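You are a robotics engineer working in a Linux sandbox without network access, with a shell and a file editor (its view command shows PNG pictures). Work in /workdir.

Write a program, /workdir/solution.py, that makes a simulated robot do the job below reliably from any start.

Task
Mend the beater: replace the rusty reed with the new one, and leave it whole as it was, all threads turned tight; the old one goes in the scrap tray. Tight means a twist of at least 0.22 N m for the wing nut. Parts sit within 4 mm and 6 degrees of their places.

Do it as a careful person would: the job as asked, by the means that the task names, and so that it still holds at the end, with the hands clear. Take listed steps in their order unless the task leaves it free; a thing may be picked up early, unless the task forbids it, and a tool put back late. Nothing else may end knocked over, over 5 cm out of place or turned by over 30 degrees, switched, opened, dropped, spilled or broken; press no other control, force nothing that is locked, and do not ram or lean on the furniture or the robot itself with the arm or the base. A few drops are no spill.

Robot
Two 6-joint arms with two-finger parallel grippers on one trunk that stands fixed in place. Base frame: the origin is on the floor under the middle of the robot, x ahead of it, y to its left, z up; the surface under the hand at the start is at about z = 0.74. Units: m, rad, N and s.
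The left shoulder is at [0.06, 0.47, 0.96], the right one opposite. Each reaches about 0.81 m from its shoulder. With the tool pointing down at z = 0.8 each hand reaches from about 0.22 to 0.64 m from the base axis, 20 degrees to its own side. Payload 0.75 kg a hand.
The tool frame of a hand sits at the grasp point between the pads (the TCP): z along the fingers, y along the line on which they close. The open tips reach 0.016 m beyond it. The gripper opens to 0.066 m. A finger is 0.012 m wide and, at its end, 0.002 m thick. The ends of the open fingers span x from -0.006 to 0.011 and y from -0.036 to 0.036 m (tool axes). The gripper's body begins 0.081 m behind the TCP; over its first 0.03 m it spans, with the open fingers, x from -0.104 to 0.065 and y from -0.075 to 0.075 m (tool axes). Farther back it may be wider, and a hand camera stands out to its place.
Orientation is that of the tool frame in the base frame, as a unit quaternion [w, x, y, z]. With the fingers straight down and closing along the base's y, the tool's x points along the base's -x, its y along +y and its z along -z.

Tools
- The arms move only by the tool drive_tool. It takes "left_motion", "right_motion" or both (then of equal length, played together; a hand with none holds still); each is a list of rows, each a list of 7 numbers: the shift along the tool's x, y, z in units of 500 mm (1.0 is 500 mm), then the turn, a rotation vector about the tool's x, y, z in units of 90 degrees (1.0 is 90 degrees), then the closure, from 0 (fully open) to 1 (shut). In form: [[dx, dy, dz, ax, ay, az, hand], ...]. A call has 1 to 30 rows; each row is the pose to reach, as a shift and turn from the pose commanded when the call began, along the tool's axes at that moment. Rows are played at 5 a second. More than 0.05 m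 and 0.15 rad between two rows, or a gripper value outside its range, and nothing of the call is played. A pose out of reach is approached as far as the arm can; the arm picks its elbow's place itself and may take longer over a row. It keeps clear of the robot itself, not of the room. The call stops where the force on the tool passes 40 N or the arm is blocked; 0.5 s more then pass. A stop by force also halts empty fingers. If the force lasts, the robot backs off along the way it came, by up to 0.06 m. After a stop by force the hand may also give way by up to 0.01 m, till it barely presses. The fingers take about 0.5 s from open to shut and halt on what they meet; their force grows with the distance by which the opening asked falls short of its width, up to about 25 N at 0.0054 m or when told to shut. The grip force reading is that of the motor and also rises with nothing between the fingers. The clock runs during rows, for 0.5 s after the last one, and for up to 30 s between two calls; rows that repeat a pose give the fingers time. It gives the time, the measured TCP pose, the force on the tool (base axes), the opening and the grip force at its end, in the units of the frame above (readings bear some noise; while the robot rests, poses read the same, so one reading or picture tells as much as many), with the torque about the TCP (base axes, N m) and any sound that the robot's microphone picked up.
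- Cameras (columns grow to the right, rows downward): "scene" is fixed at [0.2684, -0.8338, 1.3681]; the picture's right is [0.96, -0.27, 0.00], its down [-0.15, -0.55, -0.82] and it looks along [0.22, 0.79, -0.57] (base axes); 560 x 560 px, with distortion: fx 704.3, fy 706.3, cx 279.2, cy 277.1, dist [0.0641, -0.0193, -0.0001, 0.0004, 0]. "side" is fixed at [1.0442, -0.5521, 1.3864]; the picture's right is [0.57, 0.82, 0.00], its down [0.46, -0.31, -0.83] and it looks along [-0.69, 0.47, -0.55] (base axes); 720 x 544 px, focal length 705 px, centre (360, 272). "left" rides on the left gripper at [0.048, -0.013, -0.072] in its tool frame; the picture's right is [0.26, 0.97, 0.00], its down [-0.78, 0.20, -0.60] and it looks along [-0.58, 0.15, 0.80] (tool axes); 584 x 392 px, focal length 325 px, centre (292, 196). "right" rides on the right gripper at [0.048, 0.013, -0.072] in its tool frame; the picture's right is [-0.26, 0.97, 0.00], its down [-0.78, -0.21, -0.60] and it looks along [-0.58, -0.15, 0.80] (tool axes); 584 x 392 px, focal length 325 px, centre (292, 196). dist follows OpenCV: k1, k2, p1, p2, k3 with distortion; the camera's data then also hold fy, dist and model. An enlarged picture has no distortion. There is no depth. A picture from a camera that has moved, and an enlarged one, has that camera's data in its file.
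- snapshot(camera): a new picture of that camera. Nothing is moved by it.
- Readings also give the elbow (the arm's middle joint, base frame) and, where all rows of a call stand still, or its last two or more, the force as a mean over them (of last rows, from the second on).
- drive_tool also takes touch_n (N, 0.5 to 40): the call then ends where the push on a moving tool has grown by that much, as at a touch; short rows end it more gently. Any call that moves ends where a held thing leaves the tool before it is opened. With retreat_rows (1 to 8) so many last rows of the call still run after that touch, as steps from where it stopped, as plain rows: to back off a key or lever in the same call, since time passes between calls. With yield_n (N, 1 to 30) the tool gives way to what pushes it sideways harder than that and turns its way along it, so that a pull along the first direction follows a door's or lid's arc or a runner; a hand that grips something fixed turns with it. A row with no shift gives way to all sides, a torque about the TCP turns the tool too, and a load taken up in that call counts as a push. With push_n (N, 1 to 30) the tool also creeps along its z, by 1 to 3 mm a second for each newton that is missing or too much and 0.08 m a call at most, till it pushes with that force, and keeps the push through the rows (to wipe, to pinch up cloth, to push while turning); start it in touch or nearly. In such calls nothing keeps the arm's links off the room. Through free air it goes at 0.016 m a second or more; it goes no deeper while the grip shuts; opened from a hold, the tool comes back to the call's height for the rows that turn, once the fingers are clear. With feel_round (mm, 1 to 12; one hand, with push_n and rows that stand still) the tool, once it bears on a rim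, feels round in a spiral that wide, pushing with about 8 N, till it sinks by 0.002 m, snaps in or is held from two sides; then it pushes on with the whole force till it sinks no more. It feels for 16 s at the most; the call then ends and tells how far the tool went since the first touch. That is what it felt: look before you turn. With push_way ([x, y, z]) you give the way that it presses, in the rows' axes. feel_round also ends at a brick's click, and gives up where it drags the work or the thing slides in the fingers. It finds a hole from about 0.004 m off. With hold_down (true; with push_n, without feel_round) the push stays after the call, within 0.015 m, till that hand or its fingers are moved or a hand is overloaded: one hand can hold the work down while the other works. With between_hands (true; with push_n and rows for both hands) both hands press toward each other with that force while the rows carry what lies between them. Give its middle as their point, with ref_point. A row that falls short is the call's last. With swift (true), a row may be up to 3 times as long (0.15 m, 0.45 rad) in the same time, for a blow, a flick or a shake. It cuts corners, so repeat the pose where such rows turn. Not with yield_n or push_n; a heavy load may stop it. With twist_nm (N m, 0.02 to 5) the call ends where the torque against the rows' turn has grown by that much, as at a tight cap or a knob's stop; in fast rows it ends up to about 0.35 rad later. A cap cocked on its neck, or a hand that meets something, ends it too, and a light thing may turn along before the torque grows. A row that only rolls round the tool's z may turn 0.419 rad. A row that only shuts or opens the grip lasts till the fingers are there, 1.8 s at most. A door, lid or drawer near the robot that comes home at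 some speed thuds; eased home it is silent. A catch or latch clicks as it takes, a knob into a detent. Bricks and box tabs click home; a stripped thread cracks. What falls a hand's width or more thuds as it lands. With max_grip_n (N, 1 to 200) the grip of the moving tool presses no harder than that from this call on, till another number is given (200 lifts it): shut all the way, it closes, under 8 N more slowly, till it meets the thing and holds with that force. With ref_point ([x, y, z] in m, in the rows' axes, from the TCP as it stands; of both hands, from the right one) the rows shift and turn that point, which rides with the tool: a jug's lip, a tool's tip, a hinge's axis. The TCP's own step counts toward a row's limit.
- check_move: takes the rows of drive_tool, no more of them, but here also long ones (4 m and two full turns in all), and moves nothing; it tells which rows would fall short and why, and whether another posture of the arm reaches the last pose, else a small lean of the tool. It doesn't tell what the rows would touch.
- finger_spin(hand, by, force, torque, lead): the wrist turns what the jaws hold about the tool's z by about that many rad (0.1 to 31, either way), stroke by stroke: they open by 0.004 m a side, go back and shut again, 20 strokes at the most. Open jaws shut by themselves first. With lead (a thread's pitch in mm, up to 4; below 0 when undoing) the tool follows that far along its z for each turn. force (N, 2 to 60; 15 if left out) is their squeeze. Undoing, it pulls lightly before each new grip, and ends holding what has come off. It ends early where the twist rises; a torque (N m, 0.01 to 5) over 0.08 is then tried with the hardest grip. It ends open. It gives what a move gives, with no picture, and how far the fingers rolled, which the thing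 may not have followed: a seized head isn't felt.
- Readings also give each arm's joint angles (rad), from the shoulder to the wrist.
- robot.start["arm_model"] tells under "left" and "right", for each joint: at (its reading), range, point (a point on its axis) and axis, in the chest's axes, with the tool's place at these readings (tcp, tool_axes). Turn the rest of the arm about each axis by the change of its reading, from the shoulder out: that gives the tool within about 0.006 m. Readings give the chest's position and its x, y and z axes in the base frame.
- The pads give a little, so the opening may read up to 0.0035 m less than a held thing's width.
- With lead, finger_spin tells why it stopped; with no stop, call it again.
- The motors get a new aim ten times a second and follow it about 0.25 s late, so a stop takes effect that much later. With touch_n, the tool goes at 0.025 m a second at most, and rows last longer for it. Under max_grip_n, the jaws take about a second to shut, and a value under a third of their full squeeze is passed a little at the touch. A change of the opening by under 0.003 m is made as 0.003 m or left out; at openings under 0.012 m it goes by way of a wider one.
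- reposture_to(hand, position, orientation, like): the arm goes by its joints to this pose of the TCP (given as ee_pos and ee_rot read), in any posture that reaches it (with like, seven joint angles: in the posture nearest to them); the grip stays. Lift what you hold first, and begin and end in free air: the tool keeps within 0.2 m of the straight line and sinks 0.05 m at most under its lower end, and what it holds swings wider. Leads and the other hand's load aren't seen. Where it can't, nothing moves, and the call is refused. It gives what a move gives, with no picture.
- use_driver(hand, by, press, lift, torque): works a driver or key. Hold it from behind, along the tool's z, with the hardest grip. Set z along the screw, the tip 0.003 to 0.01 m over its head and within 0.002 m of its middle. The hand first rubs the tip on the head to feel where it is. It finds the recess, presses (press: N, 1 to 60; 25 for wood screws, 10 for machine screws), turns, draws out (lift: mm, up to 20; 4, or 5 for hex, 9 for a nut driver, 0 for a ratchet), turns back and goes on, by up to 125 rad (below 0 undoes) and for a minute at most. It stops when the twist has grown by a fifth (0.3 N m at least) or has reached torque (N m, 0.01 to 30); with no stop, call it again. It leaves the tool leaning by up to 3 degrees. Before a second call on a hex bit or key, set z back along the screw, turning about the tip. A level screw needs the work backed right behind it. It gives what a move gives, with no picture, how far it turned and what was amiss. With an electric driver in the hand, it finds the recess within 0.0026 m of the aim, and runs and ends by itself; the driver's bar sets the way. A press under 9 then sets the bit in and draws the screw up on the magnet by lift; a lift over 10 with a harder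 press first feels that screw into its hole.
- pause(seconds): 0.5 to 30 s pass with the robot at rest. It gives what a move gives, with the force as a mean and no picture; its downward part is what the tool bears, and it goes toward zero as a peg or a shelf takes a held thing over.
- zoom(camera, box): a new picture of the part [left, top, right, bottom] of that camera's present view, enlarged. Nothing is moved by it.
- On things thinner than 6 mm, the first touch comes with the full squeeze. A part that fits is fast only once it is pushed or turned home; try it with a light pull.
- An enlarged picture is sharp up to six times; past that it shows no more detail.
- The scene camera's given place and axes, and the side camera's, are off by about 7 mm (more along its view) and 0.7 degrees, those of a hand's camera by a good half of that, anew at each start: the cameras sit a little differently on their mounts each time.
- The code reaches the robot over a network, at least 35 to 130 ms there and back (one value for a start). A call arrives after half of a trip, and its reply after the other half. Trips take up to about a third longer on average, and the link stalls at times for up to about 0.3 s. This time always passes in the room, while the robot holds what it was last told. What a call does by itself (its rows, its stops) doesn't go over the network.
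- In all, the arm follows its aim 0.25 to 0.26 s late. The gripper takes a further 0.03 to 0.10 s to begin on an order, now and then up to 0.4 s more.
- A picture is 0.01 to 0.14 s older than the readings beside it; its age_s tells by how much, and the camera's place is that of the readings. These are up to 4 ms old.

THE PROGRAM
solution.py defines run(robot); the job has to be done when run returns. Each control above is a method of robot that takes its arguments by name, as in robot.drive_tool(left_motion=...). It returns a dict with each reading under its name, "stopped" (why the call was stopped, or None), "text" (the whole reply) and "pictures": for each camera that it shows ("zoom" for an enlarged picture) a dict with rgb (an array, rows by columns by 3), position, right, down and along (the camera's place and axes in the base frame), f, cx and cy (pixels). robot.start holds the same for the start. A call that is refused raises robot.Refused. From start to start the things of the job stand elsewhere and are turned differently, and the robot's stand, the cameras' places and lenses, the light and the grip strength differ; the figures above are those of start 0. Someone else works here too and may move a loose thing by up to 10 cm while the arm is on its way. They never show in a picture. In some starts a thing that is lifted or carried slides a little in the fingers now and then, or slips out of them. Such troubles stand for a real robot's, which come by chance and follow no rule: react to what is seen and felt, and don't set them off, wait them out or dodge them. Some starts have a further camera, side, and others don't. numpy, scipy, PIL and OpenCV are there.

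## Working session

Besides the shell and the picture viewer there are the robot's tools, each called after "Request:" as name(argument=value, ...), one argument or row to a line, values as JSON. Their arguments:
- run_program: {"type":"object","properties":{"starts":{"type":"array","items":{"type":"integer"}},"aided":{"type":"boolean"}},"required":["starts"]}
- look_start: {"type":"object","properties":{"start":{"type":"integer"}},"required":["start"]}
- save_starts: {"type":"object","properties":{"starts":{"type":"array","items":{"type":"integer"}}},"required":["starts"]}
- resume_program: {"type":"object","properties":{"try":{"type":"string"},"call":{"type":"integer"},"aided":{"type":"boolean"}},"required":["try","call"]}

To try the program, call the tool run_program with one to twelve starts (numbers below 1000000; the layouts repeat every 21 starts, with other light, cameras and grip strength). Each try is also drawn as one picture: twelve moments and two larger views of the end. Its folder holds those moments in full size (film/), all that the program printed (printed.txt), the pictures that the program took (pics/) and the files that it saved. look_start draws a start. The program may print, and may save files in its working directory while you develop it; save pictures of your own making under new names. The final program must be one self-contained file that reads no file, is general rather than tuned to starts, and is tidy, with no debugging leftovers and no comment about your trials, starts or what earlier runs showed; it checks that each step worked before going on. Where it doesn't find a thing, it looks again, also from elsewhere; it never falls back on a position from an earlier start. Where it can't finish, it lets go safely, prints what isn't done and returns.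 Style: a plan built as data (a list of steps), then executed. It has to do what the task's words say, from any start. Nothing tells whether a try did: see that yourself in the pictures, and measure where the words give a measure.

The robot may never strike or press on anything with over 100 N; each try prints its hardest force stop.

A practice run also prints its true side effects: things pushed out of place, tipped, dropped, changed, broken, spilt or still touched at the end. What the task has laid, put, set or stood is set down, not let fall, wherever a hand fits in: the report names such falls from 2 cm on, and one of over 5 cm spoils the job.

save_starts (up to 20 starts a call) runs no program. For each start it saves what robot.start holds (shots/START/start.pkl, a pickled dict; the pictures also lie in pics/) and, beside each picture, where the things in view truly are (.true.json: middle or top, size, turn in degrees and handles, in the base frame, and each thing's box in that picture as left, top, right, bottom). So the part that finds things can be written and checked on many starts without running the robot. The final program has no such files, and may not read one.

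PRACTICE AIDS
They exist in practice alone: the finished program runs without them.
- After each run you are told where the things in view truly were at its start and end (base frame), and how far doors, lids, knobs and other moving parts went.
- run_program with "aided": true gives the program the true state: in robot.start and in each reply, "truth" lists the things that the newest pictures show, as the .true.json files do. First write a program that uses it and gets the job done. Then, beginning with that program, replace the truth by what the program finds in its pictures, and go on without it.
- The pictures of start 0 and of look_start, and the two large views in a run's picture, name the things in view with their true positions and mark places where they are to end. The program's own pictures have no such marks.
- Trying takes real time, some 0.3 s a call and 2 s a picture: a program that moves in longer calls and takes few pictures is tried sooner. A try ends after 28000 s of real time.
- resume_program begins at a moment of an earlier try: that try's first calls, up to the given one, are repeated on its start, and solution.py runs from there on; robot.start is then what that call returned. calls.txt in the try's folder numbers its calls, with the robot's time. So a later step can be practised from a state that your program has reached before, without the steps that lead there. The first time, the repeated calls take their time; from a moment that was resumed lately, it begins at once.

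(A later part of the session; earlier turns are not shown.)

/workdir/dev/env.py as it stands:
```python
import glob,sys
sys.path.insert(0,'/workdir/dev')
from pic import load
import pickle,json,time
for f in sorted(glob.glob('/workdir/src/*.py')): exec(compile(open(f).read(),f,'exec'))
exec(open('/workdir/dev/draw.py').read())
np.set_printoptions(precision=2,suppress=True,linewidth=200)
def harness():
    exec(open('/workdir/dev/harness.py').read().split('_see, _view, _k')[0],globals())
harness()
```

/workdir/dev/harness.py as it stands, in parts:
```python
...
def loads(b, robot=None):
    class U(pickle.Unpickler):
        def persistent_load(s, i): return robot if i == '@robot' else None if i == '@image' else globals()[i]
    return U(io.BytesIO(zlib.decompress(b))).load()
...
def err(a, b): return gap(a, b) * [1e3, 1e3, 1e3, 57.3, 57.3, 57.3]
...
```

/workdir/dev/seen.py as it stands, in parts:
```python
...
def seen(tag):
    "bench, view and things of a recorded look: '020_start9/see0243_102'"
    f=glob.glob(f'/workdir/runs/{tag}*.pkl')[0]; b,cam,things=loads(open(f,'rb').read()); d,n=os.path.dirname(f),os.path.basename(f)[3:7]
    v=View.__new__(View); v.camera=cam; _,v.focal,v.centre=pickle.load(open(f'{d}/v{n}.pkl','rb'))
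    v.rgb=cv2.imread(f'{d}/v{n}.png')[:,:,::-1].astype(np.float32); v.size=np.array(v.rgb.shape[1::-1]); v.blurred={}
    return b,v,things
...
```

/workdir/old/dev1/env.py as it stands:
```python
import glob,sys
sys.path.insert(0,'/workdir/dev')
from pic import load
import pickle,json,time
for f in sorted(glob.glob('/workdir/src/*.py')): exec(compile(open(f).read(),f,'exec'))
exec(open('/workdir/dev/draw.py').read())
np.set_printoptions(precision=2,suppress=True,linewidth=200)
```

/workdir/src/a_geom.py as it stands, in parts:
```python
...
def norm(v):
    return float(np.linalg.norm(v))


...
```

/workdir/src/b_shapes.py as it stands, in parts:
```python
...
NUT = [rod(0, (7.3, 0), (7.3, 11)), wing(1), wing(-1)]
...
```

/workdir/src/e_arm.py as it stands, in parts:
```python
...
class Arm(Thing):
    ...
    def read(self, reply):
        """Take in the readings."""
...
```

View /tmp/m1.png

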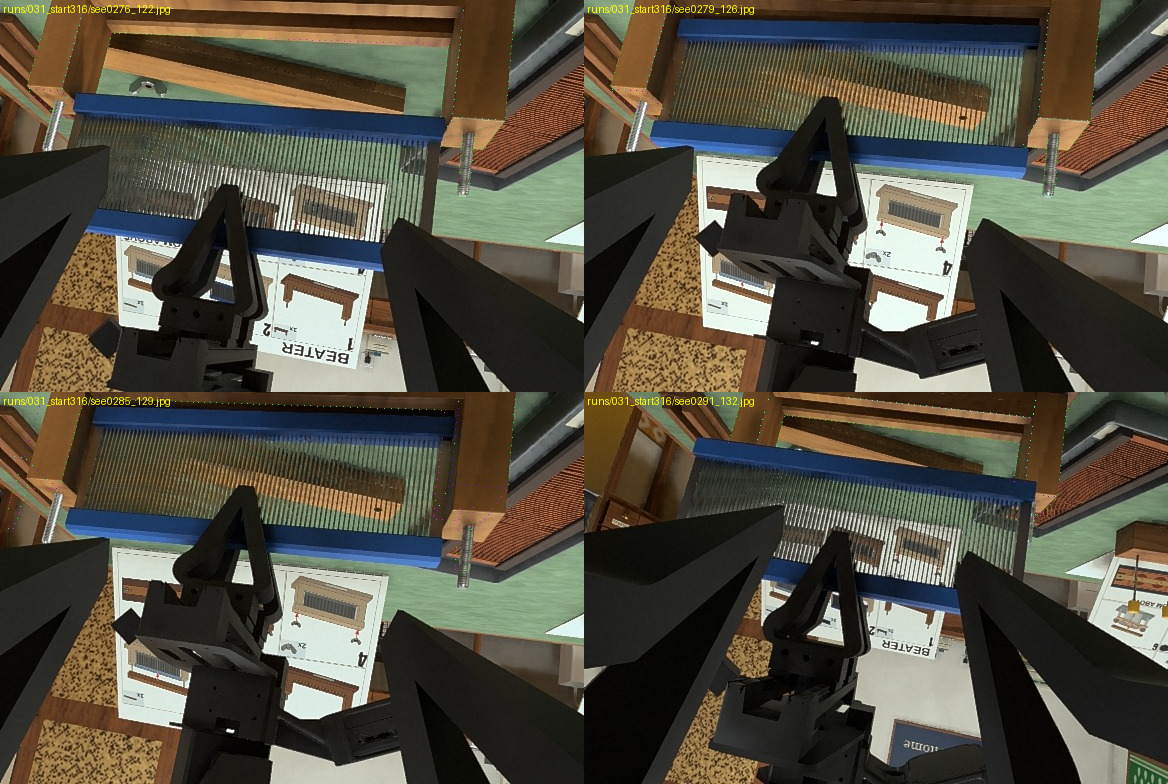

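```bash
cd /workdir; export OMP_NUM_THREADS=1 OPENBLAS_NUM_THREADS=1; cat > /tmp/a5.py <<'E'
exec(open('/workdir/dev/seen.py').read())
import re
for d in sys.argv[1:]:
    last={}; lines={l.split()[0]:l for l in open(d+'/sees.txt')}
    steps=[(int(n),int(i)) for i,n in re.findall(r'^\[(\d+)\].* call (\d+)',open(d+'/trace.txt').read(),re.M)]
    for f in sorted(glob.glob(d+'/see*.pkl')):
        b,cam,th=loads(open(f,'rb').read()); tag=os.path.basename(f)[:-4]; n=int(tag[3:7]); step=[i for c,i in steps if c<=n][-1]
        for t in (b.frame,b.cap,b.block,b.tray,b.new_reed,*b.nuts.values()):
            key=(t.parent.name,); p=t.value
            if t.name in last and last[t.name][0]==key and t.found and step>2:
                g=err(last[t.name][1],p)
                if t.shape is NUT and t.parent is b.frame: g[2]=g[5]=0
                if norm(g[:3])>6 or norm(g[3:])>(15 if t.shape is NUT else 3): print(d[-12:],step,tag,t.name,key,g.round(0),'| prev',last[t.name][2][:70].strip(),'| now',lines[tag][12:65])
            if t.found: last[t.name]=(key,p,lines[tag][12:])
E
(python /tmp/a5.py runs/030_start3* > /tmp/o1.txt 2>&1 &); python /tmp/a5.py runs/031_start3*; sleep 5; cat /tmp/o1.txt
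```

```text
031_start302 4 see0059_025 beater ('table',) [-85. -19.   0.   0.  -0.  -1.] | prev left  beater+cap ok=True n=182 share=0.92 surprise=2.3 moved=[-0.61 -0 | now left  beater+cap ok=True n=149 share=0.96 surprise=2.
031_start302 14 see0607_326 beater ('table',) [94. 19. -0. -0.  0.  2.] | prev left  beater+cap ok=True n=180 share=0.97 surprise=0.4 moved=[ 0.   -0 | now left  beater+cap ok=True n=192 share=0.99 surprise=0.
031_start313 4 see0057_025 beater ('table',) [-102.   63.    0.    0.    0.    1.] | prev right beater+cap ok=True n=189 share=0.96 surprise=0.2 moved=[ 0.05  0 | now right beater+cap ok=True n=162 share=0.98 surprise=0.
031_start313 14 see0574_287 beater ('table',) [126. -79.  -0.  -0.  -0.  -3.] | prev right beater+cap ok=True n=178 share=0.95 surprise=0.9 moved=[-0.3   0 | now right beater+cap ok=True n=160 share=0.98 surprise=1.
031_start314 4 see0060_025 beater ('table',) [-113.   32.    0.   -0.    0.    1.] | prev right beater+cap ok=True n=177 share=0.97 surprise=0.8 moved=[-0.06  0 | now right beater+cap ok=True n=177 share=0.98 surprise=1.
031_start314 14 see0619_293 beater ('table',) [118. -40.  -0.   0.  -0.  -6.] | prev right beater+cap ok=True n=170 share=0.96 surprise=1.3 moved=[-0.36  0 | now right beater+cap ok=True n=165 share=0.91 surprise=1.
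031_start315 4 see0056_023 beater ('table',) [-162.   92.    0.    0.   -0.   20.] | prev right beater+cap ok=True n=138 share=0.99 surprise=0.7 moved=[-0.07  0 | now right beater+cap ok=True n=173 share=0.97 surprise=0.
031_start315 11 see0341_177 right nut ('table',) [-48.  48.  -0.  -0.  -0.  -3.] | prev right right nut ok=True n=45 share=0.98 surprise=0.5 moved=[ 0.33 -0.4 | now left  right nut ok=True n=20 share=0.96 surprise=0.0 
031_start315 12 see0506_249 left nut ('left',) [-8.  1.  4.  1.  6. -1.] | prev right left nut ok=True n=56 share=0.93 surprise=8.9 moved=[ 7.18  4.87 | now left  beater+cap ok=True n=84 share=0.98 surprise=2.5
031_start315 12 see0509_251 left nut ('left',) [ 7. -2. -3. -1. -6.  2.] | prev left  left nut ok=True n=67 share=0.99 surprise=7.4 moved=[-6.52 -3.65 | now right beater+cap ok=True n=125 share=0.87 surprise=0.
031_start315 14 see0618_308 beater ('table',) [174. -97.  -0.  -0.   0. -16.] | prev right beater+cap ok=True n=135 share=0.98 surprise=1.4 moved=[-0.4   0 | now right beater+cap ok=True n=175 share=1.00 surprise=0.
031_start316 3 see0047_022 scrap tray ('table',) [-2.  6. -0.  0.  0. -0.] | prev left  scrap tray ok=True n=135 share=0.94 surprise=2.0 moved=[-2.    5 | now right beater+cap ok=True n=179 share=0.99 surprise=1.
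031_start316 4 see0062_025 beater ('table',) [-164.   81.    0.   -0.    0.    0.] | prev right beater+cap ok=True n=179 share=0.91 surprise=0.4 moved=[ 0.05  0 | now right beater+cap ok=True n=187 share=0.97 surprise=1.
031_start316 9 see0285_129 beater ('table',) [-23.  -7.   0.   0.   0.  -1.] | prev right new reed ok=True n=43 share=0.99 surprise=0.1 moved=[-0.11  0.01 | now left  beater ok=True n=161 share=0.81 surprise=0.1 mo
031_start316 9 see0291_133 beater ('table',) [20.  3.  0. -0. -0.  0.] | prev left  beater ok=True n=91 share=0.97 surprise=20.3 moved=[24.73  8.34 | now left  new reed ok=True n=110 share=0.98 surprise=3.3 
031_start316 10 see0330_165 cap ('table',) [ -2. -30.   0.  -0.  -0.  -0.] | prev right cap ok=True n=118 share=1.00 surprise=2.0 moved=[ -2.33 -29.88 | now right cap ok=True n=112 share=1.00 surprise=0.0 moved
031_start316 14 see0609_320 beater ('table',) [179. -90.  -0.   0.  -0.  -2.] | prev right beater+cap ok=True n=181 share=0.96 surprise=0.8 moved=[-0.18  0 | now right beater+cap ok=True n=159 share=0.99 surprise=0.
031_start317 4 see0064_025 beater ('table',) [-107.   -1.    0.    0.    0.   22.] | prev right beater+cap ok=True n=144 share=0.98 surprise=0.9 moved=[ 0.01  0 | now right beater+cap ok=True n=213 share=0.98 surprise=0.
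031_start317 14 see0568_287 beater ('table',) [116. -15.  -0.  -0.  -0. -18.] | prev right beater+cap ok=True n=147 share=1.00 surprise=1.3 moved=[-0.42  0 | now right beater+cap ok=True n=206 share=0.96 surprise=0.
031_start318 3 see0039_022 scrap tray ('table',) [ 6.  1.  0.  0.  0. -0.] | prev left  scrap tray ok=True n=142 share=0.94 surprise=8.5 moved=[ 3.06  0 | now left  beater+cap ok=True n=179 share=0.91 surprise=0.
031_start318 4 see0055_025 beater ('table',) [-88.  -3.   0.  -0.   0.  -1.] | prev left  beater+cap ok=True n=176 share=0.86 surprise=0.8 moved=[-0.2   0 | now left  beater+cap ok=True n=153 share=0.96 surprise=1.
031_start318 9 see0270_117 new reed ('right',) [-10.  -2.  14.   1. -12.  -1.] | prev left  beater ok=True n=252 share=0.90 surprise=1.2 moved=[ 1.69  0.57 | now left  new reed ok=True n=170 share=0.95 surprise=6.4 
031_start319 4 see0054_025 beater ('table',) [-107.   17.    0.    0.    0.   -0.] | prev right beater+cap ok=True n=176 share=0.96 surprise=0.3 moved=[-0.17  0 | now right beater+cap ok=True n=189 share=0.97 surprise=1.
031_start320 4 see0055_025 beater ('table',) [-114.  -34.    0.    0.    0.   -1.] | prev left  beater+cap ok=True n=184 share=0.96 surprise=0.5 moved=[ 0.03 -0 | now left  beater+cap ok=True n=184 share=0.98 surprise=1.
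031_start320 14 see0579_281 beater ('table',) [122.  39.  -0.  -0.  -0.   4.] | prev left  beater+cap ok=True n=183 share=0.96 surprise=0.8 moved=[-0.31 -0 | now left  beater+cap ok=True n=186 share=0.99 surprise=1.
031_start321 4 see0054_025 beater ('table',) [-65. -17.  -0.  -0.   0. -10.] | prev left  beater+cap ok=True n=152 share=1.00 surprise=0.8 moved=[ 0.26  0 | now left  beater+cap ok=True n=203 share=0.98 surprise=0.
031_start321 14 see0616_327 beater ('table',) [86. 30. -0. -0. -0. 12.] | prev left  beater+cap ok=True n=151 share=0.99 surprise=0.4 moved=[ 0.03  0 | now left  beater+cap ok=True n=203 share=1.00 surprise=1.
031_start323 4 see0055_024 beater ('table',) [-104.  -17.    0.    0.   -0.   -0.] | prev left  beater+cap ok=True n=179 share=0.99 surprise=0.6 moved=[-0.1  -0 | now left  beater+cap ok=True n=178 share=0.96 surprise=1.
031_start323 9 see0253_122 new reed ('right',) [-13.  -0.  20.   0. -28.   0.] | prev left  new reed ok=True n=193 share=0.96 surprise=22.1 moved=[  0.93  1 | now right beater ok=True n=66 share=1.00 surprise=1.7 mov
031_start323 14 see0598_329 beater ('table',) [115.  17.  -0.  -0.   0.   1.] | prev left  beater+cap ok=True n=178 share=0.96 surprise=0.8 moved=[-0.26 -0 | now left  beater+cap ok=True n=185 share=0.97 surprise=0.
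030_start301 4 see0055_025 beater ('table',) [-44. -14.   0.  -0.   0.   1.] | prev left  beater+cap ok=True n=145 share=1.00 surprise=0.4 moved=[ 0.13  0 | now left  beater+cap ok=True n=212 share=1.00 surprise=3.
030_start301 4 see0111_041 beater ('table',) [ 7. -3.  0. -0. -0.  1.] | prev right beater+cap ok=True n=80 share=0.95 surprise=3.6 moved=[ 7.6  -2. | now right right nut ok=True n=77 share=0.91 surprise=0.7 
030_start301 11 see0367_197 right nut ('table',) [ 7. 89. -0. -0. -0. -2.] | prev right right nut ok=True n=43 share=0.92 surprise=0.2 moved=[ 0.   -0.4 | now left  right nut ok=True n=21 share=0.92 surprise=0.2 
030_start301 14 see0660_335 beater ('table',) [43.  7. -0. -0. -0.  0.] | prev left  beater+cap ok=True n=145 share=1.00 surprise=1.5 moved=[ 0.16  0 | now left  beater+cap ok=True n=167 share=0.99 surprise=1.
030_start302 4 see0057_025 beater ('table',) [-80. -17.   0.   0.  -0.   0.] | prev left  beater+cap ok=True n=181 share=0.96 surprise=1.0 moved=[-0.48 -0 | now left  beater+cap ok=True n=173 share=0.95 surprise=1.
030_start303 4 see0054_025 beater ('table',) [-109.   29.    0.   -0.   -0.   20.] | prev right beater+cap ok=True n=141 share=0.99 surprise=0.5 moved=[-0.02  0 | now right beater+cap ok=True n=174 share=0.98 surprise=1.
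030_start303 9 see0218_088 new reed ('right',) [  1.   0. -16.   0.  -2.   0.] | prev left  new reed ok=True n=124 share=0.98 surprise=6.5 moved=[ 0.12  1.2 | now right beater ok=True n=75 share=0.99 surprise=1.1 mov
030_start303 11 see0299_149 right nut ('right',) [-3.  0.  6.  3. -1. -1.] | prev left  beater+cap ok=True n=91 share=0.97 surprise=0.3 moved=[ 0.14  0. | now left  right nut ok=True n=34 share=0.86 surprise=0.2 
030_start303 11 see0304_152 right nut ('right',) [ 3. -1. -6. -2.  0.  2.] | prev right right nut ok=True n=75 share=0.99 surprise=3.2 moved=[-2.78 -1.5 | now left  beater+cap ok=True n=94 share=1.00 surprise=0.7
030_start303 14 see0497_227 beater ('table',) [115. -35.  -0.   0.   0. -18.] | prev right beater+cap ok=True n=142 share=0.96 surprise=0.7 moved=[-0.34  0 | now right beater+cap ok=True n=169 share=1.00 surprise=0.
030_start304 4 see0056_025 beater ('table',) [-108.   -2.    0.    0.    0.  -10.] | prev right beater+cap ok=True n=153 share=1.00 surprise=0.6 moved=[-0.29 -0 | now right beater+cap ok=True n=199 share=1.00 surprise=1.
030_start304 14 see0554_227 beater ('table',) [110.  -1.  -0.  -0.  -0.  12.] | prev right beater+cap ok=True n=155 share=0.99 surprise=2.1 moved=[ 0.02  0 | now right beater+cap ok=True n=202 share=1.00 surprise=1.
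030_start305 4 see0065_025 beater ('table',) [-109.   54.    0.   -0.    0.    1.] | prev right beater+cap ok=True n=177 share=1.00 surprise=0.2 moved=[-0.19  0 | now right beater+cap ok=True n=180 share=0.99 surprise=0.
030_start305 14 see0537_238 beater ('table',) [119. -54.  -0.  -0.  -0.  -2.] | prev right beater+cap ok=True n=172 share=0.98 surprise=0.7 moved=[-0.36  0 | now right beater+cap ok=True n=178 share=0.94 surprise=2.
030_start306 4 see0061_025 beater ('table',) [-116.   -6.    0.    0.   -0.   20.] | prev left  beater+cap ok=True n=177 share=0.98 surprise=1.4 moved=[ 0.44  2 | now left  beater+cap ok=True n=168 share=0.98 surprise=3.
030_start306 14 see0554_229 beater ('table',) [125.   9.  -0.  -0.   0. -19.] | prev left  beater+cap ok=True n=178 share=0.92 surprise=0.6 moved=[ 0.29 -0 | now left  beater+cap ok=True n=167 share=1.00 surprise=3.
030_start307 4 see0057_025 beater ('table',) [-116.   58.    0.    0.    0.   20.] | prev right beater+cap ok=True n=141 share=0.97 surprise=0.4 moved=[-0.08  0 | now right beater+cap ok=True n=171 share=0.98 surprise=0.
030_start307 14 see0502_236 beater ('table',) [133. -82.  -0.   0.  -0. -18.] | prev right beater+cap ok=True n=137 share=0.97 surprise=0.6 moved=[-0.05  0 | now right beater+cap ok=True n=167 share=0.98 surprise=0.
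030_start308 4 see0053_023 beater ('table',) [-211.   45.    0.   -0.   -0.   10.] | prev right beater+cap ok=True n=184 share=0.96 surprise=0.9 moved=[-0.27  0 | now right beater+cap ok=True n=148 share=0.98 surprise=0.
030_start308 11 see0298_139 right nut ('table',) [-48. -62.   0.   0.  -0.   3.] | prev right right nut ok=True n=43 share=0.80 surprise=0.8 moved=[ 0.69 -0.1 | now left  right nut ok=True n=19 share=0.98 surprise=0.0 
030_start308 14 see0519_231 beater ('table',) [213. -43.  -0.  -0.  -0.  -7.] | prev right beater+cap ok=True n=187 share=0.95 surprise=0.4 moved=[-0.21  0 | now right beater+cap ok=True n=156 share=0.98 surprise=1.
030_start309 4 see0056_025 beater ('table',) [-88. -36.   0.   0.   0.  -1.] | prev left  beater+cap ok=True n=178 share=0.92 surprise=0.7 moved=[-0.3  -0 | now left  beater+cap ok=True n=181 share=0.97 surprise=1.
030_start309 14 see0513_244 beater ('table',) [92. 43. -0. -0. -0.  3.] | prev left  beater+cap ok=True n=180 share=0.95 surprise=0.6 moved=[-0.28 -0 | now left  beater+cap ok=True n=159 share=0.99 surprise=0.
030_start310 3 see0039_022 scrap tray ('table',) [ 6.  0. -0.  0.  0. -0.] | prev left  scrap tray ok=True n=141 share=0.95 surprise=22.1 moved=[ 4.31 | now right beater+cap ok=True n=170 share=0.97 surprise=1.
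030_start310 4 see0053_025 beater ('table',) [-110.    5.    0.   -0.    0.   11.] | prev right beater+cap ok=True n=205 share=0.93 surprise=0.5 moved=[ 0.03  0 | now right beater+cap ok=True n=183 share=0.99 surprise=0.
030_start310 14 see0567_250 beater ('table',) [124.  -8.  -0.   0.  -0.  -9.] | prev right beater+cap ok=True n=201 share=0.94 surprise=1.0 moved=[ 0.09  0 | now right beater+cap ok=True n=153 share=0.99 surprise=0.
030_start311 4 see0061_025 beater ('table',) [-116.   49.    0.    0.    0.    0.] | prev right beater+cap ok=True n=144 share=0.99 surprise=1.8 moved=[-0.11  0 | now right beater+cap ok=True n=206 share=1.00 surprise=2.
030_start311 12 see0516_219 beater ('table',) [ 20. -11.   0.   0.   0.  -8.] | prev left  beater+cap ok=True n=70 share=0.91 surprise=2.6 moved=[ 20.31 -1 | now left  left nut ok=True n=30 share=0.90 surprise=6.4 m
030_start311 14 see0587_239 beater ('table',) [108. -49.  -0.   0.  -0.   8.] | prev right beater+cap ok=True n=143 share=1.00 surprise=1.0 moved=[-0.25  0 | now right beater+cap ok=True n=201 share=0.99 surprise=1.
030_start312 4 see0055_025 beater ('table',) [-48.  30.   0.  -0.  -0.  -0.] | prev right beater+cap ok=True n=177 share=0.97 surprise=0.4 moved=[-0.23  0 | now right beater+cap ok=True n=184 share=0.95 surprise=0.
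030_start312 14 see0560_258 beater ('table',) [ 58. -40.  -0.   0.  -0.   3.] | prev right beater+cap ok=True n=176 share=0.98 surprise=1.1 moved=[-0.41  0 | now right beater+cap ok=True n=186 share=1.00 surprise=0.
```

```bash
cd /workdir; ls; wc -l src/*.py; grep -n "def see_again" -A45 src/f_bench.py
```

```text
build.py
dev
mont.py
old
pics
runs
shots
solution.py
src
start0
summ.py
   100 src/a_geom.py
   109 src/b_shapes.py
    91 src/c_belief.py
   293 src/d_vision.py
   285 src/e_arm.py
   215 src/f_bench.py
   189 src/g_moves.py
   285 src/h_plans.py
   652 src/i_job.py
    46 src/z_run.py
  2265 total
108:    def see_again(self, view, thing, doubt, pivot=None, need=0.72):
109-        """The same for a thing that may have been moved by about so much; it takes clear signs to believe that."""
110-        before, things, fits = self.belief.state(), self.group(thing), []
111-        if not in_view(view, things):
112-            return False
113-        for share in (0, 0.2, 1, 0.25):
114-            self.belief.restore(before)
115-            if share == 0.25:                         # once more, from where the widest fit took it
116-                thing.value = fits[-1][0].state[0][self.belief.things.index(thing)]
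117-            thing.loosen(share * doubt, pivot)
118-            fits.append((sight(view, things), self.belief.state(), need if share <= 0.2 else max(need, 0.8)))
119-            if fits[0][0].share > 0.96 and fits[0][0].surprise < 8:
120-                break
121-        fits = [(fit, state) for fit, state, least in fits if fit.is_good(least)]
122-        best = max((fit.score for fit, _ in fits), default=0)
123-        self.belief.restore(next((state for fit, state in fits if fit.score + 0.1 * fit.count + 3 > best), before))
124-        return bool(fits) and self.see(view, things, need)
125-
126-    def lies(self, part, parent, value):
127-        """The ways in which a part may have come to lie about a pose on its parent, each with its doubt."""
128-        if part.shape is NUT:
129-            return [(value @ turned(Z * yaw * DEG), doubts(1.5, 2, 2, 20)) for yaw in (0, 60, 120)]
130-        if part is not self.cap:
131-            return [(value, doubts(2, 2, 2, 2))]
132-        if parent is self.frame:                      # home, or caught on the studs
133-            return [(CAP_SEAT, doubts(1, 1, 0.5, 0.5))] + [
134-                (raised(CAP_SEAT, 0.022) @ turned(X * tilt * DEG), doubts(3, 10, 4, 2)) for tilt in (-6, 0, 6)]
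135-        place = flat(*at(value, 0.012 * Z)[:2], 0, yaw_of(value))
136-        return [(place @ tumbled(roll), doubts(8, 0.5, 0.3, 3)) for roll in (0, 90)] + [
137-            (raised(place, 0.006) @ tumbled(roll), doubts(8, 7, 6, 3)) for roll in range(0, 180, 30)]
138-
139-    def tell_faces(self, view):
140-        """Tell the cap's grooved underside from its plain top; gives whether the view shows either well enough."""
141-        cap = self.cap
142-        facing = unit(at(inv(cap.pose), view.camera.pose[:3, 3]) - 0.012 * Z)[2]
143-        along, across = np.mgrid[-100:101:5, -14:15] * MM
144-        points = at(cap.pose, np.dstack([across, along, np.full(along.shape, 0.012 + 0.0125 * np.sign(facing))]))
145-        shown = view.inside(view.pixels(points)) & ~view.hidden(points.reshape(-1, 3), 0.002).reshape(along.shape)
146-        rows = points[shown.all(axis=1)]
147-        if abs(facing) < 0.4 or len(rows) < 12:
148-            return False
149-        shade = np.median(np.log(view.read(view.pixels(rows)).sum(axis=2) + 10), axis=0)
150-        grooved = min(shade[:4].max(), shade[-4:].max()) - shade[7:-7].min() > 0.15
151-        if grooved == (facing > 0):
152-            cap.value = cap.value @ tumbled(180)
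153-        return True
```

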